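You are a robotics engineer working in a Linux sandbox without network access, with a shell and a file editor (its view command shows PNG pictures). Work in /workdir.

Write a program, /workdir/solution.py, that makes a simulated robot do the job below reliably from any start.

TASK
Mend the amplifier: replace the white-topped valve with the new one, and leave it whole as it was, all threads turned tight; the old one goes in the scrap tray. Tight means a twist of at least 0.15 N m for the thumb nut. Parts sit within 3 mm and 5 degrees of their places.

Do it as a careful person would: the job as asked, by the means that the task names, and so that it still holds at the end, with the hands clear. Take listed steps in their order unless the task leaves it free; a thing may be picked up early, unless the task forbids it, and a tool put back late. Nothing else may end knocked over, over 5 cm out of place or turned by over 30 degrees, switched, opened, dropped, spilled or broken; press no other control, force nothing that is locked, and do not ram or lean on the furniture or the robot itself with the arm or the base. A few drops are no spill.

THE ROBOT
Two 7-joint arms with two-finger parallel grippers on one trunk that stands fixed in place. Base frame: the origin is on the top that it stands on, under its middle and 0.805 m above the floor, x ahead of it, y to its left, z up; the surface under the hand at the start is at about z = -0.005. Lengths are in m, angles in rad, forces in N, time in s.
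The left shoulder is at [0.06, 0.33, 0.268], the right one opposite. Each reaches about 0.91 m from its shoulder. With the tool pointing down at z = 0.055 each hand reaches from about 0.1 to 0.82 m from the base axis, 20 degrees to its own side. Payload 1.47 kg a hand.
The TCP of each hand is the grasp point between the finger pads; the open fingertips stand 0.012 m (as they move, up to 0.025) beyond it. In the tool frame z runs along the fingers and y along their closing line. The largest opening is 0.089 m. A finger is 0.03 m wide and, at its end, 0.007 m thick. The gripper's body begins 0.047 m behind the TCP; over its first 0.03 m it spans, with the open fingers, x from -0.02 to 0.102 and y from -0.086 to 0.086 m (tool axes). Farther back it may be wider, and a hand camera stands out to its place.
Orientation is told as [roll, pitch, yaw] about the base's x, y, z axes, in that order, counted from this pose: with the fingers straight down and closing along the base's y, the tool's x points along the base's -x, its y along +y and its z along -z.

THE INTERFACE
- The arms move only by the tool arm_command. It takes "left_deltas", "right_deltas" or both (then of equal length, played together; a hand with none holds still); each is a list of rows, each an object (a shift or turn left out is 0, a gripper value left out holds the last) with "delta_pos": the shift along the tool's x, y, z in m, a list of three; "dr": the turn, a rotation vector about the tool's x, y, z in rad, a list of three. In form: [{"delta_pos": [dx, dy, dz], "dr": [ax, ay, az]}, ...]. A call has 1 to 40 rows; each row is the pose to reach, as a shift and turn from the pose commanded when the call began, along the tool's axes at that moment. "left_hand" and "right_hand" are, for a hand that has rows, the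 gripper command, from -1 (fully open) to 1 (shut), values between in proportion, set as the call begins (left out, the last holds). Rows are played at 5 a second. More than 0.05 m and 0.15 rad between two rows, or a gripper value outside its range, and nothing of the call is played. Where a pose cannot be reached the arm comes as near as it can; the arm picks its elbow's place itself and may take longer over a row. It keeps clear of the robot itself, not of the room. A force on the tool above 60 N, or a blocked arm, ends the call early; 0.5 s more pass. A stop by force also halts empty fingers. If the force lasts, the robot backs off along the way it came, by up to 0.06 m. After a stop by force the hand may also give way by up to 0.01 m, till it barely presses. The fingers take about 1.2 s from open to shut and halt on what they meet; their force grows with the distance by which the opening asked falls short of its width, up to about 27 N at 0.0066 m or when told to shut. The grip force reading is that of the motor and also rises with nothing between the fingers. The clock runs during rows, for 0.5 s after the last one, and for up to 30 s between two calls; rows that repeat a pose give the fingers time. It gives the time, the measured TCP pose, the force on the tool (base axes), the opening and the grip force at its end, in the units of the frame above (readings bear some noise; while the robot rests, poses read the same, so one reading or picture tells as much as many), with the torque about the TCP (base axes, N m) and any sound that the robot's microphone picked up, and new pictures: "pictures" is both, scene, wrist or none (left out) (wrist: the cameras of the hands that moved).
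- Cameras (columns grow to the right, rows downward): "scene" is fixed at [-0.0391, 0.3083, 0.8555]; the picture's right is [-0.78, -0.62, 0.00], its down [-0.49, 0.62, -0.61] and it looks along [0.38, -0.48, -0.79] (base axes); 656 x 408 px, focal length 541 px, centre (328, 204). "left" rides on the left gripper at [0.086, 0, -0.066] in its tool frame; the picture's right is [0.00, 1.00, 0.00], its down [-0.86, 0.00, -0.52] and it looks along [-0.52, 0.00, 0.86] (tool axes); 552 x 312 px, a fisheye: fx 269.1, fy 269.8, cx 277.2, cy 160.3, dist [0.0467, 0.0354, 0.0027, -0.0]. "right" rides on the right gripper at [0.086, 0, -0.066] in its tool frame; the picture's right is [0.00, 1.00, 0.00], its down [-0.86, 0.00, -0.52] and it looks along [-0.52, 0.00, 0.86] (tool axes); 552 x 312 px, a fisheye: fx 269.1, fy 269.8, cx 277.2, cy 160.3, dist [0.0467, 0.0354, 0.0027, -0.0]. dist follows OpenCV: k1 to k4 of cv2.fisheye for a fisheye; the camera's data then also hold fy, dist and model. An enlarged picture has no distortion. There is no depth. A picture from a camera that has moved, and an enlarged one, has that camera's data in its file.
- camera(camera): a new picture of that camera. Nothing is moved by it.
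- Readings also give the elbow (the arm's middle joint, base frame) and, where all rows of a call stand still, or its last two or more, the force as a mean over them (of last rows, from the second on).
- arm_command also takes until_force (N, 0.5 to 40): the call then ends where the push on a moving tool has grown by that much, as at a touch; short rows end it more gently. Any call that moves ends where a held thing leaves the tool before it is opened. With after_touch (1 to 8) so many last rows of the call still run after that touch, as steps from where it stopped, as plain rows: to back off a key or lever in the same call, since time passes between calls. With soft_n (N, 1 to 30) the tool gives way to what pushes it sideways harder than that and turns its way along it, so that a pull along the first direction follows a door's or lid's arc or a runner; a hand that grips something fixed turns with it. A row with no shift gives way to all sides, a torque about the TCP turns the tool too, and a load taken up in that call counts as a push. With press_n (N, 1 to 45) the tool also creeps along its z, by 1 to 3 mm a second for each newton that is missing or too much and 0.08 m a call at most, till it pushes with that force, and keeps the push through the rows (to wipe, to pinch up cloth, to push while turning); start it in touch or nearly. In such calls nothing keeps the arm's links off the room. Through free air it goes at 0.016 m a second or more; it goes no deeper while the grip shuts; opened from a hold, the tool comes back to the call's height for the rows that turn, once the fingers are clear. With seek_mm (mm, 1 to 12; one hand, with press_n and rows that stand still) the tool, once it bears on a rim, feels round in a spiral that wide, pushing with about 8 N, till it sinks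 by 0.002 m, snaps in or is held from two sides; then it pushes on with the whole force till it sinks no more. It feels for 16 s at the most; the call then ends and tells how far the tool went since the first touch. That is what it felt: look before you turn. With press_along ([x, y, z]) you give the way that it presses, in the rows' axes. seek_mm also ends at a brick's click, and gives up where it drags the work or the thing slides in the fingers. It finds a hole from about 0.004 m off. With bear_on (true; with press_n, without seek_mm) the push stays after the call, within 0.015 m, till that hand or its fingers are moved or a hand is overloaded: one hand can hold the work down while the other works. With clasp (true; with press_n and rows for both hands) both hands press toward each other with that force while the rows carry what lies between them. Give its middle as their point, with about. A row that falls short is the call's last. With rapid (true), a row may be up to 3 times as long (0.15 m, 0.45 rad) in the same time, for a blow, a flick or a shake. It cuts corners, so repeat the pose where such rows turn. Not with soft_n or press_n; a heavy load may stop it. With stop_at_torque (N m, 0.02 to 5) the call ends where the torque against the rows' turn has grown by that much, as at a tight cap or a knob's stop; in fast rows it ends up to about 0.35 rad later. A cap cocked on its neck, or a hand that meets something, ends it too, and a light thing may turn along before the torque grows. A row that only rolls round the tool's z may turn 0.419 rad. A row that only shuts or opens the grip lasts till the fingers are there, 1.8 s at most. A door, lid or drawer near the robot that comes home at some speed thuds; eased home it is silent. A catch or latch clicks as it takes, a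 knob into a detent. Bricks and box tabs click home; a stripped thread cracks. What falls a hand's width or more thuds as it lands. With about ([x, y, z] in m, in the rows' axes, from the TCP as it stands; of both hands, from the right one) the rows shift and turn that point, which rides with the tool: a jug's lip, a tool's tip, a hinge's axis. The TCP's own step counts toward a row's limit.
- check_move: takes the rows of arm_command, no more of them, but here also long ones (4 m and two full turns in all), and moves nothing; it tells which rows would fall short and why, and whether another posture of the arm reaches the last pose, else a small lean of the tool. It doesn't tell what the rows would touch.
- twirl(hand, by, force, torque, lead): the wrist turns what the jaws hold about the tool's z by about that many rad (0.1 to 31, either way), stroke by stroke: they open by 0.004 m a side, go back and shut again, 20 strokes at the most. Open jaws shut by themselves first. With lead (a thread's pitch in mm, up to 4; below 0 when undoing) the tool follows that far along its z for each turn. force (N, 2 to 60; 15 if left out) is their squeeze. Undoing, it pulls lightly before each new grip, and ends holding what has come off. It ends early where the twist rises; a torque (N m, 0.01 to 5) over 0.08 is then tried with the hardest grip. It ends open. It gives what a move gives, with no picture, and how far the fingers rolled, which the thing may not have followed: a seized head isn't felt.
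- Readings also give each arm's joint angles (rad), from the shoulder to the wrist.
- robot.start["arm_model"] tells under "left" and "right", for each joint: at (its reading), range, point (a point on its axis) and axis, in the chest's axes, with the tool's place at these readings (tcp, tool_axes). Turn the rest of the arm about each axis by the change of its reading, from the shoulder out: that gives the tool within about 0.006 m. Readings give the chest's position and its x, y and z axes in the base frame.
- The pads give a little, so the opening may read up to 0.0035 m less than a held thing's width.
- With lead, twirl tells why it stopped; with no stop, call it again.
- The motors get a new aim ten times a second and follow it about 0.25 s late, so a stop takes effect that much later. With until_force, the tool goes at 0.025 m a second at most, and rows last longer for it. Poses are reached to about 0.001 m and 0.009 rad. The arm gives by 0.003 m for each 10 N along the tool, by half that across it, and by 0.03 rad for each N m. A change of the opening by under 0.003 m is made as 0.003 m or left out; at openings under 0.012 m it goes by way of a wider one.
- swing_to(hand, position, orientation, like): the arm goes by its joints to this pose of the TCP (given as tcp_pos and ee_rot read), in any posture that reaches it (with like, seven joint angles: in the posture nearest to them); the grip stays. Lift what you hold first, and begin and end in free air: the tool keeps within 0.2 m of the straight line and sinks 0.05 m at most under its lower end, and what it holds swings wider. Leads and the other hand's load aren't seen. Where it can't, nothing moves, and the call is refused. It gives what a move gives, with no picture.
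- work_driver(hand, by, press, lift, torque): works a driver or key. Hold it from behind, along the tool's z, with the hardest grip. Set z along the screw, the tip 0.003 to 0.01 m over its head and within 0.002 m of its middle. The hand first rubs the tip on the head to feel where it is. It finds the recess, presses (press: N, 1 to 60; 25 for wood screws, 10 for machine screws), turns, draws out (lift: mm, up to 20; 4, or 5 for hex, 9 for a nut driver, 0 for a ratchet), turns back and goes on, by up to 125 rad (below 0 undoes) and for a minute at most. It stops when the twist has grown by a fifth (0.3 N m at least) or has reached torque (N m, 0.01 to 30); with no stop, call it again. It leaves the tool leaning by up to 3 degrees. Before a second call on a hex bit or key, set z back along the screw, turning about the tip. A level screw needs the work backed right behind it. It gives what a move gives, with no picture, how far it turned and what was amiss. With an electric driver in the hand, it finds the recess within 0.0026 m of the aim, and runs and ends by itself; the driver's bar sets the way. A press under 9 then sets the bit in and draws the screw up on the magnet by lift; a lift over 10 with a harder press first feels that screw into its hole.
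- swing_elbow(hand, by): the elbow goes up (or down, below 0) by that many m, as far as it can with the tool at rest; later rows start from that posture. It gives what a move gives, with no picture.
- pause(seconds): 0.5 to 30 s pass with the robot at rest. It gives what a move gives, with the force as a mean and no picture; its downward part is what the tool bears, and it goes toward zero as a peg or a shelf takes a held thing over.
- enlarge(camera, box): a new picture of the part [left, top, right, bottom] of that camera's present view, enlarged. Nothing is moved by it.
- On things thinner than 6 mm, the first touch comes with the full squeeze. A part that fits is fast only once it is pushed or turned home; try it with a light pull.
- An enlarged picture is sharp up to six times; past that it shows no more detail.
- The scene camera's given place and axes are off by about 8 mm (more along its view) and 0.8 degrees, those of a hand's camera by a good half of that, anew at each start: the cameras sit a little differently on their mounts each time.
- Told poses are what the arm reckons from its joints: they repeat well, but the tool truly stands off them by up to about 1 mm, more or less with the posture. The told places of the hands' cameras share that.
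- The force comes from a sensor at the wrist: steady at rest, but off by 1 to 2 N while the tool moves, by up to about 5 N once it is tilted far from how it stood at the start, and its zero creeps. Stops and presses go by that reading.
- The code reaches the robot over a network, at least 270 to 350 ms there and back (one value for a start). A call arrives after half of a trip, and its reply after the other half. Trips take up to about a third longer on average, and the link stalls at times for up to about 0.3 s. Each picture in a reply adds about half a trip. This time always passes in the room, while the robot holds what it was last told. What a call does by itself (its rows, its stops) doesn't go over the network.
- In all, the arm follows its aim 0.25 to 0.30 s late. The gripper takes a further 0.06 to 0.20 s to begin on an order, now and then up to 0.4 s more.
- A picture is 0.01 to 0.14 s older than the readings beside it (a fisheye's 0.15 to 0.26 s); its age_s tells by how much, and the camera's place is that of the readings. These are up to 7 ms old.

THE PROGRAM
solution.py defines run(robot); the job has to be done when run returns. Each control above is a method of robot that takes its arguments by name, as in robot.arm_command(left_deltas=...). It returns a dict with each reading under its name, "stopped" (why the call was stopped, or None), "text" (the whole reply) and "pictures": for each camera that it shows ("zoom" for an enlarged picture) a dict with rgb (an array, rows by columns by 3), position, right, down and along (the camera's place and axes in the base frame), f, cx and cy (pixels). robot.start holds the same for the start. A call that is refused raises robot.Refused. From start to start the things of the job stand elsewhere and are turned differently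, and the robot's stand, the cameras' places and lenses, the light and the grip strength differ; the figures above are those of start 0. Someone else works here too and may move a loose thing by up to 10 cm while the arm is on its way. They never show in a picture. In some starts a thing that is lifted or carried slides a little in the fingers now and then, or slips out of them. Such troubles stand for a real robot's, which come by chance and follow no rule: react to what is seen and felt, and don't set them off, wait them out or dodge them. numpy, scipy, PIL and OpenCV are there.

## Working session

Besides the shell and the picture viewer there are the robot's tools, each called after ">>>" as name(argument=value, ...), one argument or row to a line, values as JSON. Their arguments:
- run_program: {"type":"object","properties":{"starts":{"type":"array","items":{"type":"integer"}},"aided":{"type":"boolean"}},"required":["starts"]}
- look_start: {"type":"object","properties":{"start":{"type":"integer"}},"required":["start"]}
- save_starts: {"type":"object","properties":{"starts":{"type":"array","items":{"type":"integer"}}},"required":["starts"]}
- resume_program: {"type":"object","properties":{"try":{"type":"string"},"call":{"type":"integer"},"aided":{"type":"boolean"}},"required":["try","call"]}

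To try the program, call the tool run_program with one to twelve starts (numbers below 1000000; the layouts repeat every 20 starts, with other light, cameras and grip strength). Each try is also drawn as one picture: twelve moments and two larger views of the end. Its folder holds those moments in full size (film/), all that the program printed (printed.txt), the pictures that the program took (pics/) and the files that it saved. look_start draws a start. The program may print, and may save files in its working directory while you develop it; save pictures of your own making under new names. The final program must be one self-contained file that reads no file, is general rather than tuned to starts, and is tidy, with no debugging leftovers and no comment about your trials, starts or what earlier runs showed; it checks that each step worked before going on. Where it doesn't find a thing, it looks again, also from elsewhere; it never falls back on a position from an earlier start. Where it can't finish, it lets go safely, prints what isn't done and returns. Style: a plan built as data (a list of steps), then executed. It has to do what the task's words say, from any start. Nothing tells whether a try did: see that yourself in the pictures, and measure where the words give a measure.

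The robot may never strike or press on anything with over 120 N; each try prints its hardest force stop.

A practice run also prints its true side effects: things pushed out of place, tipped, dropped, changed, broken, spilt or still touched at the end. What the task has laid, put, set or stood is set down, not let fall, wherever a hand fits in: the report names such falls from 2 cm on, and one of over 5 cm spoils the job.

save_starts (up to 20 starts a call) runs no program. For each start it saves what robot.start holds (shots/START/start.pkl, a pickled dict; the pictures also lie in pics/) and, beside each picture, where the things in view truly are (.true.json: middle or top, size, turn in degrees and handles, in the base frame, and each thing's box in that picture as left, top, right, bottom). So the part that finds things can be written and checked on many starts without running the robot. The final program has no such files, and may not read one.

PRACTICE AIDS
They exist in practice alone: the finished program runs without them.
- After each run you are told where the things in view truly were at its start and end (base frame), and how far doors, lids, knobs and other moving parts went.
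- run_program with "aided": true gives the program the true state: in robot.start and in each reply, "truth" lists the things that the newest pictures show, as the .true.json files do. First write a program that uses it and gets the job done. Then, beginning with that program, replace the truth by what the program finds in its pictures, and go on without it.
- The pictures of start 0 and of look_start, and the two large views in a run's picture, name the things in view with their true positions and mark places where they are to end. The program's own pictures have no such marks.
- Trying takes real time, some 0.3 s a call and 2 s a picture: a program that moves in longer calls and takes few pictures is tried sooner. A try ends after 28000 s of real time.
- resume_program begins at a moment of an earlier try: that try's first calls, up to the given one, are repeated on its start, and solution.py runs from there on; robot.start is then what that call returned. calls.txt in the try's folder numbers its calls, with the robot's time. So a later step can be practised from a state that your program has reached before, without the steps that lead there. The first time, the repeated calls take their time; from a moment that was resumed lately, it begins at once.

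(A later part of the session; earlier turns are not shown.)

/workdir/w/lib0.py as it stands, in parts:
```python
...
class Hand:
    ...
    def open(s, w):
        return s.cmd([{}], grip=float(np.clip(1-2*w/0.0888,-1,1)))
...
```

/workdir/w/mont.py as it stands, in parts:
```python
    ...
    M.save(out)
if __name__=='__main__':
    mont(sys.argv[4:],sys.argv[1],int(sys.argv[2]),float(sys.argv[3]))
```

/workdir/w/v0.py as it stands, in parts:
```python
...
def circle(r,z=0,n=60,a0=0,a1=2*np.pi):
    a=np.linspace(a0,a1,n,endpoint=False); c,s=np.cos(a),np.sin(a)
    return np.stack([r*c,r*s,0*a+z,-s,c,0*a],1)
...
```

View /workdir/w/a.png

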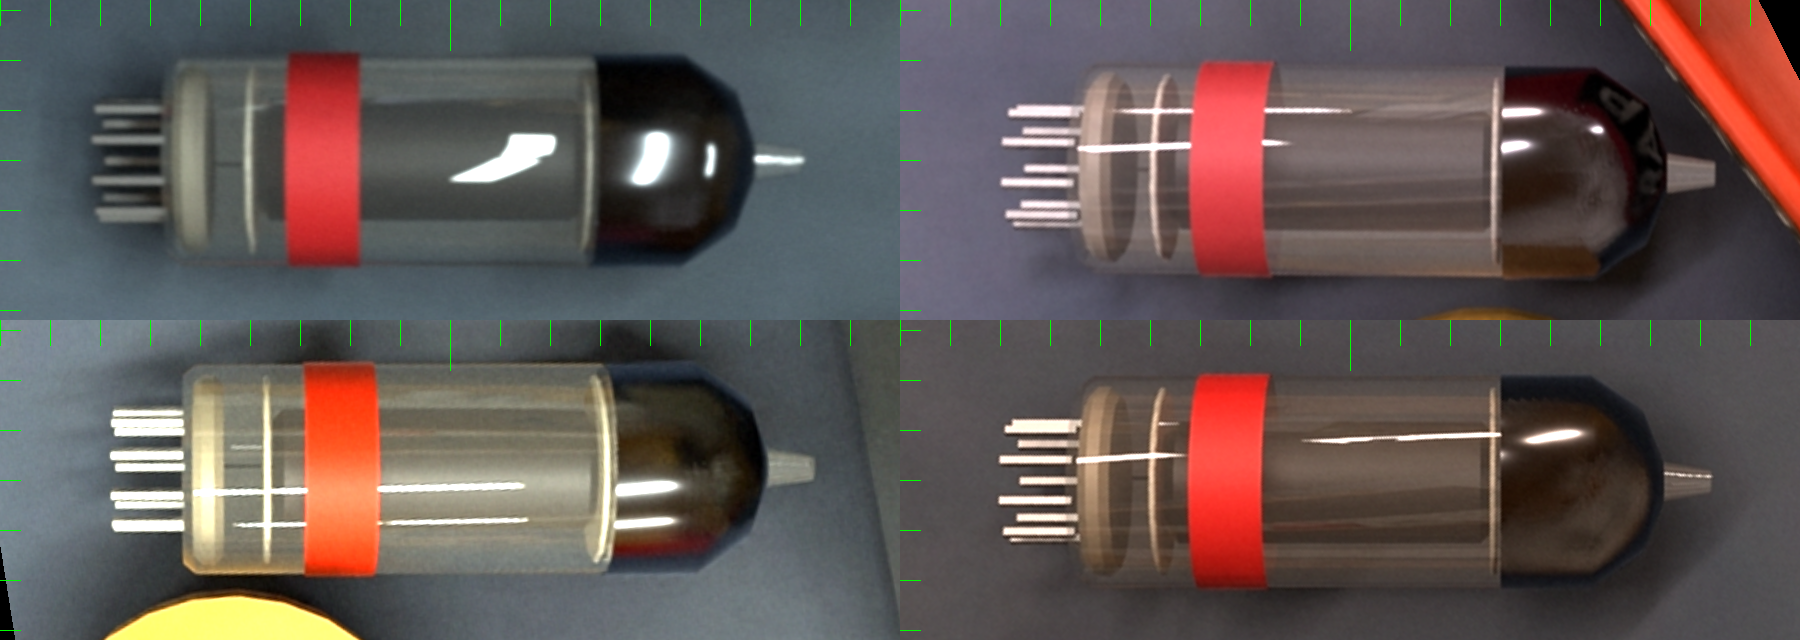

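```bash
cd /workdir/w && df -h /workdir | tail -1 && python3 - <<'E'
import json,glob,numpy as np
for s in range(20):
    T={}
    for f in glob.glob(f'../shots/{s}/pics/*.true.json'):
        for t in json.load(open(f))['things']:
            if 'centre' in t: T[t['name']]=t
    if 'valve cage' not in T: print(s,'-'); continue
    c=np.array(T['valve cage']['centre'][:2]); a=np.radians(T['valve cage']['yaw']+90); R=np.array([[np.cos(a),-np.sin(a)],[np.sin(a),np.cos(a)]])
    r=lambda v,u: round(float(np.linalg.norm(c+R@[v,u]-[0.06,0.33])),3)
    loc=lambda n: (R.T@(np.array(T[n]['centre'][:2])-c)).round(3).tolist()+[T[n].get('yaw')] if n in T else None
    near=[(n,loc(n)[:2],t.get('size')) for n,t in T.items() if t['centre'][2]<0.3 and loc(n)[1]>0.14 and loc(n)[0]<0.24]
    print(s,c,round(np.degrees(a)),'r cage',r(0,.315),'bar',r(0,.19),'tray',loc('scrap tray'),'valve',loc('new valve'),near)
E
cat ../runs/012_start0/calls.txt | tail -5 | cut -c1-300
```

```text
/dev/vda        252G  1.8G   80G   3% /
0 [0.309 0.062] 0 r cage 0.253 bar 0.261 tray [-0.043, -0.289, 77.0] valve [-0.127, -0.056, -73.0] [('bench tuner switch', [0.209, 0.273], None)]
1 [0.335 0.024] -6 r cage 0.308 bar 0.317 tray [0.013, -0.305, -96.0] valve [-0.02, -0.167, 52.0] [('bench tuner switch', [0.21, 0.273], None)]
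2 [0.299 0.122] -2 r cage 0.272 bar 0.246 tray [-0.055, -0.288, -94.0] valve [0.025, -0.161, 82.0] [('bench tuner switch', [0.205, 0.276], None), ('battery tester test button', [0.227, 0.423], None)]
3 [0.357 0.126] -3 r cage 0.332 bar 0.307 tray [0.015, -0.306, -93.0] valve [-0.132, -0.202, -8.0] []
4 [0.329 0.146] -6 r cage 0.328 bar 0.289 tray None valve [-0.102, -0.155, 55.0] []
5 -
6 [0.315 0.054] 3 r cage 0.242 bar 0.26 tray [0.04, -0.255, -47.0] valve [-0.065, -0.257, 72.0] []
7 [0.323 0.1  ] 5 r cage 0.25 bar 0.25 tray None valve [0.04, -0.19, 50.0] []
8 [0.318 0.103] 7 r cage 0.236 bar 0.238 tray [0.013, -0.305, -83.0] valve [-0.108, -0.094, 47.0] [('bench tuner switch', [0.208, 0.275], None)]
9 [0.323 0.083] 2 r cage 0.261 bar 0.263 tray [-0.018, -0.294, 95.0] valve [-0.08, -0.191, -13.0] [('bench tuner switch', [0.206, 0.277], None)]
10 [0.341 0.165] 1 r cage 0.314 bar 0.279 tray [-0.043, -0.289, -111.0] valve [-0.09, -0.099, 84.0] []
11 [0.298 0.076] 4 r cage 0.224 bar 0.234 tray [-0.024, -0.283, 165.0] valve [-0.129, -0.164, 10.0] [('bench tuner switch', [0.206, 0.277], None)]
12 [0.333 0.122] -6 r cage 0.324 bar 0.293 tray None valve [-0.076, -0.078, -47.0] []
13 [0.288 0.131] -7 r cage 0.29 bar 0.251 tray [-0.015, -0.282, -142.0] valve [0.0, -0.174, 43.0] []
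14 [0.321 0.053] 4 r cage 0.242 bar 0.263 tray [-0.045, -0.291, -135.0] valve [-0.101, 0.006, 37.0] [('bench tuner switch', [0.206, 0.275], None)]
15 [0.341 0.005] -2 r cage 0.292 bar 0.318 tray None valve [-0.01, -0.166, 9.0] []
16 [0.317 0.074] 4 r cage 0.242 bar 0.253 tray [0.005, -0.271, 146.0] valve [-0.128, -0.057, -21.0] [('bench tuner switch', [0.21, 0.274], None)]
17 [0.324 0.173] -2 r cage 0.317 bar 0.273 tray [0.048, -0.23, -76.0] valve [-0.126, -0.221, 78.0] [('bench tuner switch', [0.209, 0.273], None), ('battery tester test button', [0.231, 0.42], None)]
18 [0.304 0.093] 0 r cage 0.256 bar 0.248 tray [0.02, -0.278, -34.0] valve [-0.101, -0.029, -28.0] [('bench tuner switch', [0.209, 0.274], None)]
19 [0.294 0.05 ] 4 r cage 0.215 bar 0.239 tray [0.011, -0.261, -67.0] valve [-0.067, -0.081, -25.0] [('bench tuner switch', [0.206, 0.275], None)]
377 705.4 s arm_command
378 706.8 s arm_command
379 708.3 s arm_command
380 709.8 s arm_command
381 710.2 s camera
```

```bash
cd /workdir/w && cat > p1_base.py <<'E'
"""Mends the valve amplifier.

The left hand does the work and is guided by its own camera, which it first calibrates on a
thumb nut. The right hand holds the amplifier down while the old valve is pulled.

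Poses are 4x4 matrices in the base frame. The amplifier's frame lies on the mat under the middle
of the cage, with x towards its back, y along the studs to the left and z up.
"""
from dataclasses import dataclass

import cv2
import numpy as np
from numpy.linalg import inv, norm
from scipy.optimize import least_squares
from scipy.spatial.transform import Rotation


class Setback(Exception):
    """A step did not go as meant."""


def require(holds, complaint):
    if not holds:
        raise Setback(complaint)


# ---------------------------------------------------------------------------------- geometry

QUARTER = np.pi / 2
FLIP = np.diag([-1.0, 1.0, -1.0, 1.0])      # the tool pointing down, at yaw 0


def shift(x=0.0, y=0.0, z=0.0):
    pose = np.eye(4)
    pose[:3, 3] = x, y, z
    return pose


def turn(x=0.0, y=0.0, z=0.0):
    pose = np.eye(4)
    pose[:3, :3] = Rotation.from_rotvec([x, y, z]).as_matrix()
    return pose


def nudge(six):
    return shift(*six[:3]) @ turn(*six[3:])


def origin(pose):
    return pose[:3, 3]


def rotvec(pose):
    return Rotation.from_matrix(pose[:3, :3]).as_rotvec()


def heading(pose):
    """The turn of a roughly upright frame about the vertical."""
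    return np.arctan2(pose[1, 0] - pose[0, 1], pose[0, 0] + pose[1, 1])


def apply(pose, points):
    return np.asarray(points) @ pose[:3, :3].T + origin(pose)


def unit(vectors):
    return vectors / norm(vectors, axis=-1, keepdims=True)


def wrap(angle):
    return (angle + np.pi) % (2 * np.pi) - np.pi


# An outline is an array of edge points, each row a position and the edge's direction there.

def arc(radius, y=0.0, z=0.0, count=40, first=0.0, last=2 * np.pi):
    angle = first + (last - first) * (np.arange(count) + 0.5) / count
    cos, sin, zero = np.cos(angle), np.sin(angle), np.zeros(count)
    return np.stack([radius * cos, y + radius * sin, z + zero, -sin, cos, zero], 1)


def line(start, end, count=20):
    return np.c_[np.linspace(start, end, count), np.tile(unit(np.subtract(end, start)), (count, 1))]


def oblong(half_x, half_y, corner=0.005):
    return np.vstack(
        [line((x, corner - half_y, 0), (x, half_y - corner, 0), 50) for x in (-half_x, half_x)]
        + [line((corner - half_x, y, 0), (half_x - corner, y, 0)) for y in (-half_y, half_y)])


E
cat > p2_parts.py <<'E'
# ----------------------------------------------------------------------- the parts' measures

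STUD_Y = 0.082                              # the studs stand this far to either side
CHASSIS_TOP, SOCKET_TOP, BAR_TOP, CAGE_TOP, STUD_TOP, NUT_TOP = (
    0.043, 0.051, 0.119, 0.134, 0.145, 0.147)
MAT_Z = 0.004                               # until it has been found by touch
TRAVEL = 0.27                               # the height at which anything held clears the studs
PITCH = 0.001

NUT = np.vstack([arc(0.012, count=60), arc(0.0032)])
CAGE = np.vstack([oblong(0.027, 0.097), arc(0.004, STUD_Y), arc(0.004, -STUD_Y)])
BAR = np.vstack([oblong(0.011, 0.09), arc(0.0037, STUD_Y), arc(0.0037, -STUD_Y)])
SOCKET = np.vstack([arc(0.013), arc(0.00725)])
CLOSED_TOP = np.vstack([oblong(0.027, 0.097)]
                       + [arc(0.012, y, NUT_TOP - CAGE_TOP) for y in (-STUD_Y, STUD_Y)])


@dataclass
class Part:
    """A part that comes off and goes back on. Its frame is in the middle of its top."""
    name: str
    outline: np.ndarray
    width: float                            # between the fingers
    height: float
    grip: float                             # of the TCP over its top
    seat: np.ndarray                        # where it belongs, in the amplifier's frame
    parking: tuple                          # where it waits, likewise
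    lying: np.ndarray = None                # where it was last seen, while it is off


E
cat > p3_vision.py <<'E'
# ------------------------------------------------------------------------------------ seeing

def sample(image, pixels):
    pixels = pixels.astype(np.float32)
    return cv2.remap(image, pixels[..., 0], pixels[..., 1], cv2.INTER_LINEAR,
                     borderMode=cv2.BORDER_REPLICATE)


def told_pose(picture):
    pose = shift(*picture['position'])
    pose[:3, :3] = np.array([picture['right'], picture['down'], picture['along']]).T
    return pose


class View:
    """An enlarged picture of the hand's camera."""

    def __init__(self, eye, picture):
        self.eye = eye
        self.tool = told_pose(picture) @ inv(eye.MOUNT)
        self.rgb = np.asarray(picture['rgb'], np.float32)
        self.focal = picture['f']
        self.centre = np.array([picture['cx'], picture['cy']]) - 0.5

    @property
    def camera(self):
        return self.eye.camera_at(self.tool)

    def project(self, points):
        local = apply(inv(self.camera), points)
        return self.centre + self.focal * local[..., :2] / np.maximum(local[..., 2:], 1e-4)

    def shows(self, pixels, margin=2):
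        size = np.array(self.rgb.shape[1::-1])
        return np.all((pixels > margin) & (pixels < size - 1 - margin), -1)

    def onto(self, plane, points):
        """Where the rays through these points meet the xy plane of a pose, in that frame."""
        lens, points = origin(inv(plane) @ self.camera), apply(inv(plane), points)
        return lens + (points - lens) * (lens[2] / (lens[2] - points[..., 2:]))

    def flatten(self, plane, half, cell):
        """The picture as it lies in the xy plane of a pose, and which cells it covers."""
        x, y = np.meshgrid(*[np.arange(-n, n + 1) * cell for n in half])
        pixels = self.project(apply(plane, np.stack([x, y, 0 * x], -1)))
        blur = max(0.8, 0.4 * cell * self.focal / norm(origin(plane) - origin(self.camera)))
        return sample(cv2.GaussianBlur(self.rgb, (0, 0), blur), pixels), self.shows(pixels)

    def match(self, outline, guess, reach, cell):
        """Slides an outline in its plane to where the edges run its way; gives score and pose."""
        points = self.onto(guess, apply(guess, outline[:, :3]))
        way = unit(self.onto(guess, apply(guess, outline[:, :3] + 1e-4 * outline[:, 3:])) - points)
        cells = np.round(points[:, :2] / cell).astype(int)
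        half, spare = np.abs(cells).max(0), int(reach / cell)
        kernel = np.zeros((2 * half[1] + 1, 2 * half[0] + 1, 2), np.float32)
        np.add.at(kernel, tuple((cells + half).T[::-1]),
                  np.c_[way[:, 1] ** 2 - way[:, 0] ** 2, -2 * way[:, 0] * way[:, 1]] / len(way))
        flat, covered = self.flatten(guess, half + spare, cell)
        dy, dx = np.gradient(cv2.GaussianBlur(np.log(flat + 25), (0, 0), 1), axis=(0, 1))
        xx, yy, xy = (dx * dx).sum(2), (dy * dy).sum(2), (dx * dy).sum(2)
        field = np.dstack([xx - yy, 2 * xy]) * (covered / (xx + yy + 0.03 ** 2))[..., None]
        scores = cv2.matchTemplate(field.astype(np.float32), kernel, cv2.TM_CCORR)
        _, score, _, best = cv2.minMaxLoc(scores)
        return score, guess @ shift(*(np.array(best) - spare) * cell)

    def trace(self, outline, pose, reach):
        """The edge next to each point of an outline: its pixel, its normal and its weight."""
        pixels = self.project(apply(pose, outline[:, :3]))
        way = unit(self.project(apply(pose, outline[:, :3] + 1e-4 * outline[:, 3:])) - pixels)
        normal = way[:, ::-1] * [1, -1]
        steps = np.arange(-reach - 1, reach + 1.01, 0.5)
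        across = steps[None, :, None] * normal[:, None]
        profile = np.mean([sample(self.rgb, (pixels + k * way)[:, None] + across)
                           for k in range(-3, 4)], 0)
        slope, steps = norm(profile[:, 4:] - profile[:, :-4], axis=2), steps[2:-2]
        best = (slope * np.exp(-0.5 * (steps / reach) ** 2)).argmax(1)
        peak = slope[np.arange(len(best)), best]
        mass = np.maximum(slope - 0.6 * peak[:, None], 1e-9) * (abs(steps - steps[best, None]) <= 2)
        offset = (mass * steps).sum(1) / mass.sum(1)
        contrast = peak / (norm(profile.mean(1), axis=1) + 40)
        weight = np.clip(contrast / 0.05 - 0.4, 0, 1) * self.shows(pixels, reach)
        return pixels + offset[:, None] * normal, normal, weight

    def gaps(self, outline, pose, edges):
        """How many pixels each point of an outline lies off its traced edge."""
        return ((self.project(apply(pose, outline[:, :3])) - edges[0]) * edges[1]).sum(1)

    def support(self, outline, pose):
        """The share of an outline that lies on edges."""
        edges = self.trace(outline, pose, 3)
        return np.mean(edges[2] * (abs(self.gaps(outline, pose, edges)) < 1.5))


def fit(sights, guess, slack, reaches=(8, 4, 2.5)):
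    """Draws a pose onto the edges in (view, outline) pairs; slack is its six-fold leeway."""
    slack, six = np.maximum(slack, 1e-6), np.zeros(6)
    for reach in reaches:
        traces = [view.trace(outline, guess @ nudge(six * slack), reach) for view, outline in sights]

        def misfit(trial):
            pose = guess @ nudge(trial * slack)
            gaps = np.concatenate([edges[2] * view.gaps(outline, pose, edges)
                                   for (view, outline), edges in zip(sights, traces)])
            return np.r_[gaps / np.sqrt(1 + (2 * gaps / reach) ** 2), 3 * trial]

        six = least_squares(misfit, six, max_nfev=20).x
    overlay(sights, guess @ nudge(six * slack))  #D
    return guess @ nudge(six * slack)


class Eye:
    """The camera on a hand, with what is known of how it truly sits."""
    MOUNT = shift(0.0868, -0.0012, -0.065) @ turn(-0.4258, -0.4258, 1.5284)

    def __init__(self, robot, arm):
        self.robot, self.arm = robot, arm
        self.lens = robot.start['pictures'][arm.side]
        self.error = np.zeros(6)            # of the camera on its mount
        self.sag = np.zeros(2)              # of the hand, about the base's x and y

    def true_tool(self, tool):
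        return tool @ turn(*tool[:2, :3].T @ self.sag)

    def camera_at(self, tool):
        return self.true_tool(tool) @ self.MOUNT @ nudge(self.error)

    def look(self, pose, half_x, half_y):
        """An enlarged picture that covers an oblong in the xy plane of a pose."""
        corners = [(x, y, 0) for x in (-half_x, half_x) for y in (-half_y, half_y)]
        rays = apply(inv(self.camera_at(self.arm.tool)) @ pose, corners)
        off_axis = np.arctan2(norm(rays[:, :2], axis=1), rays[:, 2])
        radius = self.lens['f'] * off_axis * np.polyval([*self.lens['dist'][::-1], 1], off_axis ** 2)
        pixels = unit(rays[:, :2]) * radius[:, None] + [self.lens['cx'], self.lens['cy']]
        height, width = self.lens['rgb'].shape[:2]
        u, v = np.clip((pixels.min(0) + pixels.max(0)) / 2, 8, [width - 8, height - 8])
        half = np.clip(1.15 * np.abs(pixels - [u, v]).max(), width / 12, width / 2.5)
        u, rise = np.clip(u, half, width - half), min(half / 2, v, height - v)
        box = [int(u - half), int(v - rise), int(u + half), int(v + rise)]
        return View(self, self.robot.enlarge(camera=self.arm.side, box=box)['pictures']['zoom'])

    def calibrate(self, sightings, felt_z):
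        """Finds the camera's true seat and the tops of the nuts from (nut, view, pose) sightings.

        Pictures can't tell the height of the camera from that of the nuts, so the first nut's
        height comes from a touch.
        """
        traces = [view.trace(NUT, pose, 3) for _, view, pose in sightings]
        tops = {nut: origin(pose) for nut, _, pose in sightings}

        def misfit(values):
            self.error, self.sag = values[:6], values[6:8]
            tops = values[8:].reshape(2, 3)
            gaps = [edges[2] * view.gaps(NUT, shift(*tops[nut]), edges)
                    * norm(origin(view.camera) - tops[nut]) / view.focal
                    for (nut, view, _), edges in zip(sightings, traces)]
            return 1000 * np.concatenate(gaps + [[10 * (tops[0, 2] - felt_z)], 0.1 * values[3:8]])

        best = least_squares(misfit, np.r_[np.zeros(8), tops[0], tops[1]], x_scale=1e-3,
                             loss='soft_l1', f_scale=0.5).x
        spread = np.mean(np.abs(misfit(best)))
        note('calibration', best * 1000, spread)  #D
        require(spread < 0.4, 'the views of the nuts do not agree')
        return best[8:].reshape(2, 3)


E
cat > p4_arm.py <<'E'
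# ------------------------------------------------------------------------------------ moving

WIDEST = 0.0888
FINGERTIP = 0.0243                          # beyond the TCP, with the fingers nearly shut


class Arm:
    """One arm with its gripper and its latest readings."""

    def __init__(self, robot, side):
        self.robot, self.side = robot, side
        self.shoulder = np.add(robot.start['chest position'],
                               robot.start['arm_model'][side]['point'][0])
        self.read(robot.start)
        self.aim = self.tool

    def read(self, reply):
        def value(name):
            return np.array(reply[f'{self.side}_{name}'])

        attitude = Rotation.from_euler('xyz', value('ee_rot')).as_rotvec()
        self.tool = shift(*value('tcp_pos')) @ turn(*attitude) @ FLIP
        self.force, self.torque = value('ft_force'), value('ft_torque')
        self.width = float(value('width'))
        self.text, self.stopped = reply['text'], reply['stopped']

    def polar(self, pose):
        """A tool pose as reach, bearing, height, wrist turn and tilt, all about the shoulder."""
        x, y, _ = origin(pose) - self.shoulder
        bearing, yaw = np.arctan2(y, x), heading(pose @ FLIP)
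        tilt = rotvec(pose @ FLIP @ turn(z=-yaw))
        return np.array([np.hypot(x, y), bearing, pose[2, 3], wrap(yaw - bearing - np.pi), *tilt[:2]])

    def from_polar(self, reach, bearing, height, wrist, tilt_x=0.0, tilt_y=0.0):
        x, y = self.shoulder[:2] + reach * np.array([np.cos(bearing), np.sin(bearing)])
        return shift(x, y, height) @ turn(tilt_x, tilt_y) @ turn(z=wrist + bearing + np.pi) @ FLIP

    def with_wrist(self, pose, wrist):
        """The upright tool pose at the same place with that turn of the wrist."""
        return self.from_polar(*self.polar(pose)[:3], wrist)

    def route(self, poses, step=0.04, swing=0.13):
        """Rows of poses that lead round the shoulder and never over the wrist's limit."""
        path, start = [], self.polar(self.aim)
        for end in map(self.polar, poses):
            reach, bearing, height, wrist, *tilt = end - start
            length = norm([reach, bearing * max(start[0], end[0]), height])
            count = max(length / step, (abs(wrist + bearing) + norm(tilt)) / swing, 1)
            path += [self.from_polar(*row)
                     for row in np.linspace(start, end, int(np.ceil(count)) + 1)[1:]]
            start = end
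        return path

    def rows(self, path):
        moves = [inv(self.aim) @ pose for pose in path]
        return {f'{self.side}_deltas': [{'delta_pos': origin(move).tolist(),
                                         'dr': rotvec(move).tolist()} for move in moves]}

    def play(self, path, width=None, **manner):
        """Follows a path; tells whether it was stopped on the way."""
        if width is not None:
            manner[f'{self.side}_hand'] = float(np.clip(1 - 2 * width / WIDEST, -1, 1))
        for first in range(0, len(path), 40):
            piece = path[first:first + 40]
            self.read(self.robot.arm_command(**self.rows(piece), **manner))
            short = 'out of reach' in self.text
            track(self, piece[-1], manner)  #D
            self.aim = self.tool if self.stopped or short or 'press_n' in manner else piece[-1]
            require(not short, f'the {self.side} arm could not reach')
            if self.stopped:
                return True
        return False

    def move(self, *poses, step=0.04, width=None):
        path = self.route(poses, step)
        require(not self.play(path + path[-1:], width), f'the arm was stopped: {self.stopped}')

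    def travel(self, pose, height, width=None):
        """Goes up to a height, across and down to a pose."""
        up, over = [shift(z=max(0, height - end[2, 3])) @ end for end in (self.aim, pose)]
        self.move(up, over, pose, width=width)

    def settle(self, pose, points=((0, 0, 0),)):
        """Goes to a pose and trims it until these points of the tool stand over their places."""
        self.move(pose, step=0.02)
        for _ in range(6):
            if norm((apply(pose, points) - apply(self.tool, points))[:, :2], axis=1).max() < 0.00035:
                break
            miss = inv(self.tool) @ pose
            self.play([self.aim @ nudge(0.6 * np.r_[origin(miss), rotvec(miss)])] * 2)

    def lower(self, depth, force, step=0.002):
        """Goes straight down until the push has grown by that force; tells whether it has."""
        return self.play(self.route([shift(z=-depth) @ self.aim], step), until_force=force)

    def lift(self, height, step=0.02):
        self.move(shift(z=height) @ self.aim, step=step)

    def grip(self, width):
        self.play([self.aim], width)

    def rest(self, seconds=0.6):
        self.read(self.robot.pause(seconds=seconds))

    def holds(self, width):
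        return -0.004 < self.width - width < 0.002


E
cat > p5_job.py <<'E'
# ----------------------------------------------------------------------------------- the job

STROKE = 2.25                               # the wrist turns a nut from -STROKE to STROKE
LEVEL = np.array([0.005, 0.005, 0.0005, 0, 0, 0.1])     # the leeway of a thing on a known level


class Job:
    """What is known of the work, and the steps that it takes."""

    def __init__(self, robot):
        self.robot = robot
        self.arm, self.helper = Arm(robot, 'left'), Arm(robot, 'right')
        self.eye = Eye(robot, self.arm)
        self.amp = shift(z=MAT_Z)
        self.parts = {part.name: part for part in (
            Part('left nut', NUT, 0.024, 0.013, 0.015, shift(0, STUD_Y, NUT_TOP), (0.085, 0.245)),
            Part('right nut', NUT, 0.024, 0.013, 0.015, shift(0, -STUD_Y, NUT_TOP), (0.04, 0.245)),
            Part('cage', CAGE, 0.054, 0.091, -0.003, shift(z=CAGE_TOP), (0, 0.315)),
            Part('bar', BAR, 0.022, 0.008, 0.018, shift(z=BAR_TOP), (0, 0.19)))}

    def travel(self, pose, width=None):
        self.arm.travel(pose, self.amp[2, 3] + TRAVEL, width)

    def park_helper(self):
        self.helper.travel(shift(0.25, -0.56, 0.4) @ turn(z=-1.2) @ FLIP, 0.3)

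    # ---- finding the amplifier

    def find_amplifier(self):
        for x, y, yaw in ((0.3, 0.08, 0), (0.26, -0.05, 0), (0.36, 0.2, 0.5), (0.3, 0.15, QUARTER)):
            self.travel(shift(x, y, 0.38) @ turn(z=yaw) @ FLIP, WIDEST)
            under = shift(x, y, MAT_Z + CAGE_TOP)
            view = self.eye.look(under, 0.12, 0.2)
            score, top = max((view.match(CLOSED_TOP, under @ turn(z=angle), 0.15, 0.0015)
                              for angle in np.linspace(-0.5, 0.5, 41)), key=lambda hit: hit[0])
            note('amplifier', score, origin(top), heading(top))  #D
            overlay([(view, CLOSED_TOP)], top)  #D
            if score > 0.4:
                self.amp = top @ shift(z=-CAGE_TOP)
                return
        raise Setback('the amplifier is not to be seen')

    def sight_nut(self, guess, reach, depth):
        """A close look at the top of a nut: the view and the nut's pose."""
        view = self.eye.look(guess, 0.012 + reach, 0.012 + reach)
        ray = unit(origin(guess) - origin(view.camera))
        score, pose = max((view.match(NUT, shift(*ray * along) @ guess, reach, 0.0003)
                           for along in np.linspace(-depth, depth, 9)), key=lambda hit: hit[0])
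        pose = fit([(view, NUT)], pose, [0.005, 0.005, depth, 0, 0, 0])
        note('nut', score, view.support(NUT, pose), origin(pose))  #D
        require(view.support(NUT, pose) > 0.65, 'a nut is not where it should be')
        return view, pose

    def feel_height(self, pose, doubt):
        """Touches a level surface with shut fingers and gives its height."""
        above = pose @ shift(z=FINGERTIP + doubt) @ turn(z=QUARTER) @ FLIP
        self.arm.travel(above, above[2, 3] + 0.02, width=0)
        require(self.arm.lower(2 * doubt, 3), 'nothing was felt where the amplifier was seen')
        self.arm.lift(0.002)
        require(self.arm.lower(0.005, 2, step=0.0005), 'a touch could not be repeated')
        height = self.arm.tool[2, 3] - FINGERTIP
        self.arm.lift(0.035)
        return height

    def calibrate(self):
        """Looks at the nuts from all sides and touches the amplifier."""
        tops = [self.amp @ shift(0, y, NUT_TOP) for y in (STUD_Y, -STUD_Y)]
        sightings = []

        def sight(*nuts):
            for nut in nuts:
                view, pose = self.sight_nut(tops[nut], 0.018, 0.02)
                sightings.append((nut, view, pose))
                tops[nut] = tops[nut] @ shift(*view.onto(tops[nut], origin(pose)))

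        self.travel(self.amp @ shift(z=TRAVEL) @ turn(z=QUARTER) @ FLIP, WIDEST)
        sight(0, 1)
        nut_z = tops[0][2, 3] = tops[1][2, 3] = self.feel_height(tops[0], 0.02)
        cage_z = self.feel_height(tops[0] @ shift(0, -STUD_Y, CAGE_TOP - NUT_TOP), 0.008)
        self.arm.move(shift(z=nut_z + 0.05 - self.arm.aim[2, 3]) @ self.arm.aim)
        self.arm.grip(WIDEST)
        sight(0, 1)
        for wrist in np.linspace(STROKE, -STROKE, 4):
            self.arm.move(self.arm.with_wrist(shift(z=0.045) @ tops[0] @ FLIP, wrist))
            sight(0)
        left, right = self.eye.calibrate(sightings, nut_z)
        span = left - right
        require(abs(norm(span) - 2 * STUD_Y) < 0.003, 'the nuts seen are not the pair on the cage')
        self.amp = (shift(*(left + right)[:2] / 2, cage_z - CAGE_TOP)
                    @ turn(z=np.arctan2(-span[0], span[1])))
        note('amp', origin(self.amp), heading(self.amp), nut_z, cage_z)  #D

    # ---- handling the parts

    def grasp_pose(self, part, pose):
        return pose @ shift(z=part.grip) @ turn(z=QUARTER) @ FLIP

    def seize(self, grasp, width, spare=0.014):
        """Comes down along the fingers onto a thing of that width and shuts them on it."""
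        self.arm.grip(width + spare)
        blocked = self.arm.play(self.arm.route([grasp], 0.005), until_force=5)
        require(not blocked, 'the fingers met something on their way')
        self.arm.settle(grasp)
        self.arm.grip(0)
        require(self.arm.holds(width), 'the fingers did not get hold')

    def park(self, part):
        """Sets a held part down on the free end of the mat."""
        spot = self.amp @ shift(*part.parking, part.height)
        while self.arm.polar(spot @ FLIP)[0] < 0.255:
            spot = spot @ shift(x=0.005)
        part.lying = spot @ turn(z=QUARTER)
        self.travel(shift(z=0.015) @ self.grasp_pose(part, part.lying))
        require(self.arm.holds(part.width), f'the {part.name} slipped out')
        require(self.arm.lower(0.03, 3), f'the {part.name} did not meet the mat')
        self.arm.grip(part.width + 0.014)
        self.arm.lift(0.04)
        self.eye.look(part.lying, 0.03, 0.1 if part.width != 0.024 else 0.03)  #D

    def stroke(self, axis, first, last, rise, width, **manner):
        """Rolls the wrist about an upright axis while the tool follows the thread."""
        count = int(np.ceil(abs(last - first) / manner.pop('step', 0.41)))
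        path = [self.arm.aim @ shift(z=-rise * k / count) @ turn(z=(first - last) * k / count)
                for k in range(1, count + 1)]
        return self.arm.play([self.arm.aim] * (0 if width is None else 4) + path, width, **manner)

    def undo_nut(self, name):
        nut, arm = self.parts[name], self.arm
        seat = self.amp @ nut.seat
        arm.travel(arm.with_wrist(shift(z=0.05) @ seat @ FLIP, -STROKE), seat[2, 3] + 0.05, 0.05)
        _, top = self.sight_nut(seat, 0.006, 0.004)
        self.seize(arm.with_wrist(self.grasp_pose(nut, top), -STROKE), nut.width)
        for _ in range(14):
            self.stroke(top, -STROKE, STROKE, PITCH * STROKE / np.pi, 0)
            home, slack = arm.aim, arm.force[2]
            arm.play([shift(z=0.002) @ home] * 3)
            note('pull', slack, arm.force, arm.tool[2, 3])  #D
            if arm.force[2] > -2:
                if not arm.play(arm.route([shift(z=0.02) @ home], 0.003), until_force=5):
                    break
            arm.play([home])
            self.stroke(top, STROKE, -STROKE, 0, nut.width + 0.01)
        else:
            raise Setback(f'the {name} does not come off')
        self.survey_pics()  #D
        self.park(nut)

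    def survey_pics(self):  #D
        self.eye.look(self.arm.tool @ shift(z=0.02), 0.025, 0.025)  #D

    def take_off(self, name):
        part, arm = self.parts[name], self.arm
        self.travel(self.amp @ shift(z=STUD_TOP + 0.05) @ turn(z=QUARTER) @ FLIP, WIDEST)
        for y in (-STUD_Y, STUD_Y):  #D
            self.eye.look(self.amp @ shift(0, y, STUD_TOP), 0.012, 0.012)  #D
        self.eye.look(self.amp @ part.seat, 0.03, 0.1)  #D
        self.seize(self.grasp_pose(part, self.amp @ part.seat), part.width)
        rise = STUD_TOP - part.seat[2, 3] + part.height + 0.012
        require(not arm.play(arm.route([shift(z=rise) @ arm.aim], 0.005), until_force=12),
                f'the {name} is stuck')
        for y in (-STUD_Y, STUD_Y):  #D
            self.eye.look(self.amp @ part.seat @ shift(0, y, rise), 0.02, 0.02)  #D
        self.eye.look(self.amp @ part.seat @ shift(0, 0, rise), 0.03, 0.1)  #D
        self.park(part)

    def peek(self):  #D
        self.travel(self.amp @ shift(z=STUD_TOP + 0.05) @ turn(z=QUARTER) @ FLIP, WIDEST)  #D
        for y in (-STUD_Y, STUD_Y):  #D
            self.eye.look(self.amp @ shift(0, y, STUD_TOP), 0.012, 0.012)  #D
        self.eye.look(self.amp @ shift(0, 0, 0.1), 0.03, 0.06)  #D
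        self.eye.look(self.amp @ shift(0.03, 0, 0.1), 0.08, 0.12)  #D
        self.travel(self.amp @ shift(0, -0.1, 0.3) @ turn(z=QUARTER) @ FLIP, WIDEST)  #D
        self.eye.look(self.amp @ shift(0.03, 0, 0.1), 0.08, 0.12)  #D
        self.eye.look(self.amp @ shift(-0.02, -0.17, 0), 0.15, 0.22)  #D


PLAN = [
    ('move the right hand aside', Job.park_helper),
    ('find the amplifier', Job.find_amplifier),
    ('calibrate the camera', Job.calibrate),
    ('undo the left nut', Job.undo_nut, 'left nut'),
    ('undo the right nut', Job.undo_nut, 'right nut'),
    ('take the cage off', Job.take_off, 'cage'),
    ('take the bar off', Job.take_off, 'bar'),
    ('peek', Job.peek),  #D
]


def run(robot):
    job = Job(robot)
    for number, (aim, step, *things) in enumerate(PLAN):
        if not checkpoint(job, number, aim): continue  #D
        try:
            step(job, *things)
        except (Setback, robot.Refused) as trouble:
            print(f'Could not {aim}: {trouble}')
            return
E
cat > dev.py <<'E'

# ======== development harness
import pickle, time, traceback, base64
np.set_printoptions(precision=4, suppress=True, linewidth=200)
_N = [0]; _LOG = []; _OUT = open(OUTDIR + 'notes.txt', 'w'); _CLOCK = [0]
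def note(*a):
    print(f'[{_N[0]} {_CLOCK[0]}]', *[round(float(x), 4) if isinstance(x, (float, np.floating)) else x for x in a], file=_OUT, flush=True)
def track(arm, goal, manner):
    known = ('clock', 'left_', 'right_', 'chest', 'left joints allow', 'right joints allow', 'stops so far')
    extra = [l[:230] for l in arm.text.split('\n') if not l.startswith(known)]
    note('   .', arm.side[0], origin(arm.tool), 'e', ((origin(arm.tool) - origin(goal)) * 1000).round(1), (rotvec(arm.tool @ inv(goal)) * 1000).round(), 'w', arm.width, 'F', arm.force, 'T', arm.torque,
         'q', np.round(_LOG[-1][2].get(arm.side + '_joint angles'), 1), {k: v for k, v in manner.items() if 'hand' not in k} or '', extra or '')
_OV = [0]
def overlay(sights, pose):
    for view, outline in sights:
        im = np.clip(255 * (view.rgb / 255) ** 0.7, 0, 255).astype(np.uint8)[..., ::-1].copy()
        for u in view.project(apply(pose, outline[:, :3])):
            if np.abs(u).max() < 2000: cv2.circle(im, tuple(np.round(u).astype(int).tolist()), 1, (0, 255, 0), -1)
        _OV[0] += 1
        cv2.putText(im, f'{_N[0]}', (5, 25), 0, 0.8, (0, 255, 255), 2)
        cv2.imwrite(OUTDIR + f'ov_{_N[0]:04d}_{_OV[0]:03d}.jpg', im)
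def _state(job):
    d = {k: v for k, v in vars(job).items() if k not in ('robot', 'arm', 'helper', 'eye', 'parts')}
    return dict(job=d, parts={n: p.lying for n, p in job.parts.items()}, eye=(job.eye.error, job.eye.sag), aims=(job.arm.aim, job.helper.aim), call=_N[0], start=_START[0])
_STATES = {}; _START = [None]; _GO = [RESUME is None]
def checkpoint(job, number, aim):
    if not _GO[0]:
        if aim != RESUME[0]: return False
        _GO[0] = True; s = pickle.loads(base64.b64decode(RESUME[1]))
        vars(job).update(s['job']); job.eye.error, job.eye.sag = s['eye']; job.arm.aim, job.helper.aim = s['aims']
        for n, p in s['parts'].items(): job.parts[n].lying = p
    _STATES[aim] = pickle.loads(pickle.dumps(_state(job))); pickle.dump(_STATES, open(OUTDIR + 'states.pkl', 'wb'))
    note('=====', aim)
    if aim == STOP: raise SystemExit
    return True
class _Rec:
    def __init__(s, robot):
        s._r = robot; s._t = time.time() + BUDGET; s.start = dict(robot.start); s.Refused = robot.Refused
        if RESUME:
            old = pickle.loads(base64.b64decode(RESUME[1])); _N[0] = old['call']; _START[0] = old['start']
            s.start['arm_model'] = old['start']['arm_model']; s.start.setdefault('chest position', old['start']['chest position'])
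            s.start['pictures'] = {'left': dict(old['start']['lens'], rgb=np.zeros((312, 552, 3)))}
            if 'left_tcp_pos' not in s.start: s.start.update({k: v for k, v in s.pause(seconds=0.5).items() if k != 'pictures'})
        else:
            _START[0] = {'arm_model': s.start['arm_model'], 'chest position': s.start['chest position'], 'lens': {k: v for k, v in s.start['pictures']['left'].items() if k != 'rgb'}}
        _LOG.append(('start', {}, s._slim(s.start)))
    def _slim(s, r):
        r = dict(r); r['pictures'] = {c: {k: v for k, v in p.items() if k != 'rgb'} for c, p in (r.get('pictures') or {}).items()}; r['n'] = _N[0]; return r
    def __getattr__(s, name):
        def call(**kw):
            if _N[0] > 2500 or time.time() > s._t: raise SystemError('budget')
            r = getattr(s._r, name)(**kw); _N[0] += 1; _CLOCK[0] = r.get('clock', _CLOCK[0])
            _LOG.append((name, {k: v for k, v in kw.items() if 'deltas' not in k}, s._slim(r)))
            return r
        return call
_run = run
def run(robot):
    t = time.time()
    try: _run(_Rec(robot))
    except SystemExit: pass
    except Exception: print(traceback.format_exc()[-900:]); note(traceback.format_exc())
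    pickle.dump(_LOG, open(OUTDIR + 'log.pkl', 'wb')); print('calls', _N[0], 'clock', _CLOCK[0], 'wall', round(time.time() - t), 'cpu', round(time.process_time()))
E
cat > build.py <<'E'
import sys,glob,pickle,base64,re,os
os.chdir('/workdir/w')
def source(): return ''.join(open(f).read() for f in sorted(glob.glob('p[0-9]_*.py')))
def dev(resume=None,stop=None,outdir='',budget=3600):
    return source()+f'\nRESUME = {resume!r}\nSTOP = {stop!r}\nOUTDIR = {outdir!r}\nBUDGET = {budget}\n'+open('dev.py').read()
def state(run,at,to=None):
    s=pickle.load(open(f'../runs/{run}/states.pkl','rb'))[at]; print('resume',run,'call',s['call'])
    return (to or at,base64.b64encode(pickle.dumps(s)).decode())
if __name__=='__main__':
    a=dict(x.split('=',1) for x in sys.argv[1:])
    if 'final' in a: src=''.join(l for l in source().splitlines(True) if not l.rstrip().endswith('#D'))
    else: src=dev(state(a['run'],a['at'],a.get('to')) if 'run' in a else None,a.get('stop'))
    if 'final' in a: src=re.sub(r'\n{3,}(?=    )','\n\n',src); src=re.sub(r'\n{4,}','\n\n\n',src)
    compile(src,'solution.py','exec'); open('../solution.py','w').write(src); print(len(src.splitlines()),'lines')
E
python3 build.py
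```

```text
658 lines
```

>>> run_program(
  starts=[100,108,115,119],
  aided=true,
)

```text
start 100: the program ran to its end; ended at 383 s after 171 calls; force stops 0; side effects: none; picture: runs/014_start100/film.png
truly, at the start (base frame, m): valve cage middle [0.309, 0.062, 0.092], turned -90.0 degrees; new valve middle [0.182, 0.006, 0.014], turned -73.0 degrees; thumb nut middle [0.309, 0.144, 0.145], turned 70.0 degrees; thumb nut middle [0.308, -0.02, 0.144], turned -90.0 degrees; scrap tray top [0.266, -0.227, 0.008], turned 77.0 degrees; amplifier middle [0.339, 0.062, 0.076], turned -90.0 degrees; amplifier leaflet middle [0.543, -0.048, 0.138], turned -94.0 degrees; amplifier board middle [0.293, 0.052, 0.009], turned -90.0 degrees; bench tuner switch middle [0.518, 0.335, 0.039], turned to -0.0 degrees (shut 0.0, open 50.0); scrap tray middle [0.266, -0.227, 0.016], turned 77.0 degrees
truly, at the end (base frame, m): keeper bar middle [0.31, 0.253, 0.008], turned 0.0 degrees; valve cage middle [0.315, 0.377, 0.049], turned -1.0 degrees; preamp valve middle [0.309, 0.106, 0.076], turned -90.0 degrees; mains valve middle [0.308, 0.018, 0.08], turned -90.0 degrees; new valve middle [0.182, 0.006, 0.014], turned -73.0 degrees; thumb nut middle [0.395, 0.306, 0.01], turned -126.0 degrees; thumb nut middle [0.35, 0.307, 0.01], turned -13.0 degrees; white-topped valve middle [0.308, 0.062, 0.083], turned -90.0 degrees; scrap tray top [0.265, -0.227, 0.008], turned 77.0 degrees; amplifier middle [0.338, 0.062, 0.076], turned -90.0 degrees; amplifier leaflet middle [0.543, -0.048, 0.138], turned -94.0 degrees; amplifier board middle [0.293, 0.052, 0.009], turned -90.0 degrees; scrap tray middle [0.265, -0.227, 0.016], turned 77.0 degrees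; felt polishing block middle [0.24, -0.378, 0.013], turned -90.0 degrees
truly, parts that move: bench tuner switch turns from 0 (shut) to 50 (open) degrees: -0 at the start, -0 to -0 on the way, -0 at the end; battery tester test button slides from 0 (shut) to 4 (open) mm: -0 at the start, -0 to -0 on the way, -0 at the end; cloths drawer slides from 0 (shut) to 336 (open) mm: 50.4 at the start, 50.4 to 50.4 on the way, 50.4 at the end; height gauge switch turns from 0 (shut) to 50 (open) degrees: -0 at the start, -0 to -0 on the way, -0 at the end; height gauge slider slides from 0 (shut) to 58 (open) mm: 0 at the start, 0 to 0 on the way, 0 at the end
calls 171 clock 382.1 wall 483 cpu 3

start 108: the program ran to its end; ended at 377 s after 171 calls; force stops 0; side effects: none; picture: runs/014_start108/film.png
truly, at the start (base frame, m): valve cage middle [0.318, 0.103, 0.09], turned -83.0 degrees; preamp valve middle [0.313, 0.147, 0.074], turned -83.0 degrees; mains valve middle [0.323, 0.06, 0.078], turned -83.0 degrees; new valve middle [0.222, -0.003, 0.012], turned 47.0 degrees; thumb nut middle [0.308, 0.185, 0.143], turned -8.0 degrees; thumb nut middle [0.327, 0.022, 0.142], turned -83.0 degrees; white-topped valve middle [0.318, 0.103, 0.081], turned -83.0 degrees; scrap tray top [0.368, -0.198, 0.005], turned -83.0 degrees; fret file middle [0.571, 0.109, 0.48], turned -78.0 degrees; amplifier middle [0.347, 0.107, 0.074], turned -83.0 degrees; amplifier board middle [0.304, 0.092, 0.007], turned -83.0 degrees; amplifier leaflet middle [0.595, 0.04, 0.136], turned -80.0 degrees; bench tuner switch middle [0.491, 0.401, 0.037], turned to -0.0 degrees (shut 0.0, open 50.0); scrap tray middle [0.368, -0.198, 0.014], turned -83.0 degrees
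truly, at the end (base frame, m): valve cage middle [0.301, 0.419, 0.047], turned 7.0 degrees; preamp valve middle [0.313, 0.147, 0.074], turned -83.0 degrees; mains valve middle [0.323, 0.059, 0.078], turned -83.0 degrees; new valve middle [0.224, -0.001, 0.012], turned 47.0 degrees; thumb nut middle [0.372, 0.358, 0.008], turned -105.0 degrees; thumb nut middle [0.33, 0.351, 0.008], turned -6.0 degrees; white-topped valve middle [0.318, 0.103, 0.081], turned -83.0 degrees; scrap tray top [0.368, -0.198, 0.005], turned -83.0 degrees; amplifier middle [0.347, 0.107, 0.074], turned -83.0 degrees; amplifier board middle [0.304, 0.091, 0.007], turned -83.0 degrees; amplifier leaflet middle [0.595, 0.04, 0.136], turned -80.0 degrees; scrap tray middle [0.368, -0.198, 0.014], turned -83.0 degrees
truly, parts that move: bench tuner switch turns from 0 (shut) to 50 (open) degrees: -0 at the start, -0 to -0 on the way, -0 at the end; battery tester test button slides from 0 (shut) to 4 (open) mm: -0 at the start, -0 to -0 on the way, -0 at the end; height gauge switch turns from 0 (shut) to 50 (open) degrees: -0 at the start, -0 to -0 on the way, -0 at the end; height gauge slider slides from 0 (shut) to 58 (open) mm: 0 at the start, 0 to 0 on the way, 0 at the end
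calls 171 clock 375.8 wall 503 cpu 3

start 115: the program ran to its end; ended at 361 s after 162 calls; force stops 0; side effects: none; picture: runs/014_start115/film.png
truly, at the start (base frame, m): valve cage middle [0.341, 0.005, 0.088], turned -92.0 degrees; preamp valve middle [0.343, 0.049, 0.072], turned -92.0 degrees; mains valve middle [0.34, -0.039, 0.076], turned -92.0 degrees; new valve middle [0.325, -0.161, 0.01], turned 9.0 degrees; thumb nut middle [0.344, 0.087, 0.14], turned -92.0 degrees; thumb nut middle [0.338, -0.077, 0.141], turned -92.0 degrees; white-topped valve middle [0.341, 0.005, 0.079], turned -92.0 degrees; scrap tray top [0.201, -0.141, 0.004], turned -103.0 degrees; guitar slide middle [0.612, 0.115, 0.501], turned -93.0 degrees; guitar slide middle [0.614, 0.173, 0.501], turned -90.0 degrees; fret file middle [0.59, -0.059, 0.478], turned -98.0 degrees; fret rubber middle [0.581, -0.295, 0.483], turned -105.0 degrees; guitar slide middle [0.672, 0.113, 0.501], turned -93.0 degrees; punch stand middle [0.652, -0.325, 0.497], turned 85.0 degrees; amplifier middle [0.371, 0.004, 0.072], turned -92.0 degrees; amplifier leaflet middle [0.587, -0.092, 0.134], turned -96.0 degrees
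truly, at the end (base frame, m): keeper bar middle [0.349, 0.195, 0.004], turned -2.0 degrees; valve cage middle [0.353, 0.319, 0.045], turned -2.0 degrees; preamp valve middle [0.343, 0.049, 0.072], turned -92.0 degrees; mains valve middle [0.34, -0.039, 0.076], turned -92.0 degrees; new valve middle [0.327, -0.161, 0.01], turned 9.0 degrees; thumb nut middle [0.437, 0.247, 0.006], turned -37.0 degrees; thumb nut middle [0.39, 0.248, 0.006], turned -161.0 degrees; white-topped valve middle [0.341, 0.005, 0.079], turned -92.0 degrees; scrap tray top [0.201, -0.141, 0.004], turned -103.0 degrees; amplifier middle [0.371, 0.004, 0.072], turned -92.0 degrees; amplifier board middle [0.326, -0.005, 0.005], turned -92.0 degrees; amplifier leaflet middle [0.587, -0.092, 0.134], turned -96.0 degrees; fret file middle [0.59, -0.059, 0.478], turned -98.0 degrees; scrap tray middle [0.201, -0.141, 0.012], turned -103.0 degrees; guitar slide middle [0.612, 0.115, 0.501], turned -93.0 degrees; felt polishing block middle [0.26, -0.433, 0.009], turned -92.0 degrees
truly, parts that move: bench tuner switch turns from 0 (shut) to 50 (open) degrees: -0 at the start, -0 to -0 on the way, -0 at the end; battery tester test button slides from 0 (shut) to 4 (open) mm: -0 at the start, -0 to -0 on the way, -0 at the end; height gauge switch turns from 0 (shut) to 50 (open) degrees: -0 at the start, -0 to -0 on the way, -0 at the end
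calls 162 clock 359.9 wall 499 cpu 2

start 119: the program ran to its end; ended at 369 s after 166 calls; force stops 0; side effects: none; picture: runs/014_start119/film.png
truly, at the start (base frame, m): valve cage middle [0.294, 0.05, 0.088], turned -86.0 degrees; new valve middle [0.233, -0.035, 0.01], turned -25.0 degrees; thumb nut middle [0.288, 0.131, 0.141], turned -111.0 degrees; thumb nut middle [0.3, -0.032, 0.141], turned 57.0 degrees; scrap tray top [0.323, -0.21, 0.003], turned -67.0 degrees; scrap tray middle [0.323, -0.21, 0.012], turned -67.0 degrees; amplifier leaflet middle [0.569, -0.057, 0.134], turned -87.0 degrees; guitar slide middle [0.531, 0.428, 0.5], turned -87.0 degrees; amplifier middle [0.323, 0.052, 0.072], turned -86.0 degrees; guitar slide middle [0.59, 0.434, 0.5], turned -86.0 degrees; open wax tin middle [0.42, -0.382, 0.0], turned -86.0 degrees; amplifier board middle [0.279, 0.039, 0.005], turned -86.0 degrees; felt polishing block middle [0.261, -0.394, 0.008], turned -86.0 degrees; bench tuner switch middle [0.48, 0.339, 0.035], turned to -0.0 degrees (shut 0.0, open 50.0); polishing cloth middle [0.587, -0.357, -0.006], its own corners [[0.526, -0.303, -0.009], [0.524, -0.31, -0.007], [0.528, -0.31, -0.005], [0.535, -0.304, -0.005]], 28% lying open
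truly, at the end (base frame, m): keeper bar middle [0.3, 0.24, 0.003], turned 4.0 degrees; valve cage middle [0.316, 0.367, 0.045], turned 4.0 degrees; preamp valve middle [0.29, 0.094, 0.071], turned -86.0 degrees; mains valve middle [0.297, 0.006, 0.076], turned -86.0 degrees; new valve middle [0.235, -0.036, 0.01], turned -25.0 degrees; thumb nut middle [0.361, 0.301, 0.006], turned 69.0 degrees; thumb nut middle [0.316, 0.296, 0.006], turned -8.0 degrees; white-topped valve middle [0.293, 0.05, 0.078], turned -86.0 degrees; scrap tray top [0.323, -0.21, 0.003], turned -67.0 degrees; amplifier middle [0.323, 0.052, 0.072], turned -86.0 degrees; amplifier board middle [0.279, 0.039, 0.005], turned -86.0 degrees; amplifier leaflet middle [0.569, -0.057, 0.134], turned -87.0 degrees; scrap tray middle [0.323, -0.21, 0.012], turned -67.0 degrees; felt polishing block middle [0.261, -0.394, 0.008], turned -86.0 degrees
truly, parts that move: bench tuner switch turns from 0 (shut) to 50 (open) degrees: -0 at the start, -0 to -0 on the way, -0 at the end; battery tester test button slides from 0 (shut) to 4 (open) mm: -0 at the start, -0 to -0 on the way, -0 at the end; cloths drawer slides from 0 (shut) to 336 (open) mm: 0 at the start, 0 to 0 on the way, 0 at the end; strings drawer slides from 0 (shut) to 336 (open) mm: 0 at the start, 0 to 0 on the way, 0 at the end; height gauge switch turns from 0 (shut) to 50 (open) degrees: -0 at the start, -0 to -0 on the way, -0 at the end; height gauge slider slides from 0 (shut) to 58 (open) mm: 0 at the start, 0 to 0 on the way, 0 at the end
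calls 166 clock 368.2 wall 478 cpu 3
```

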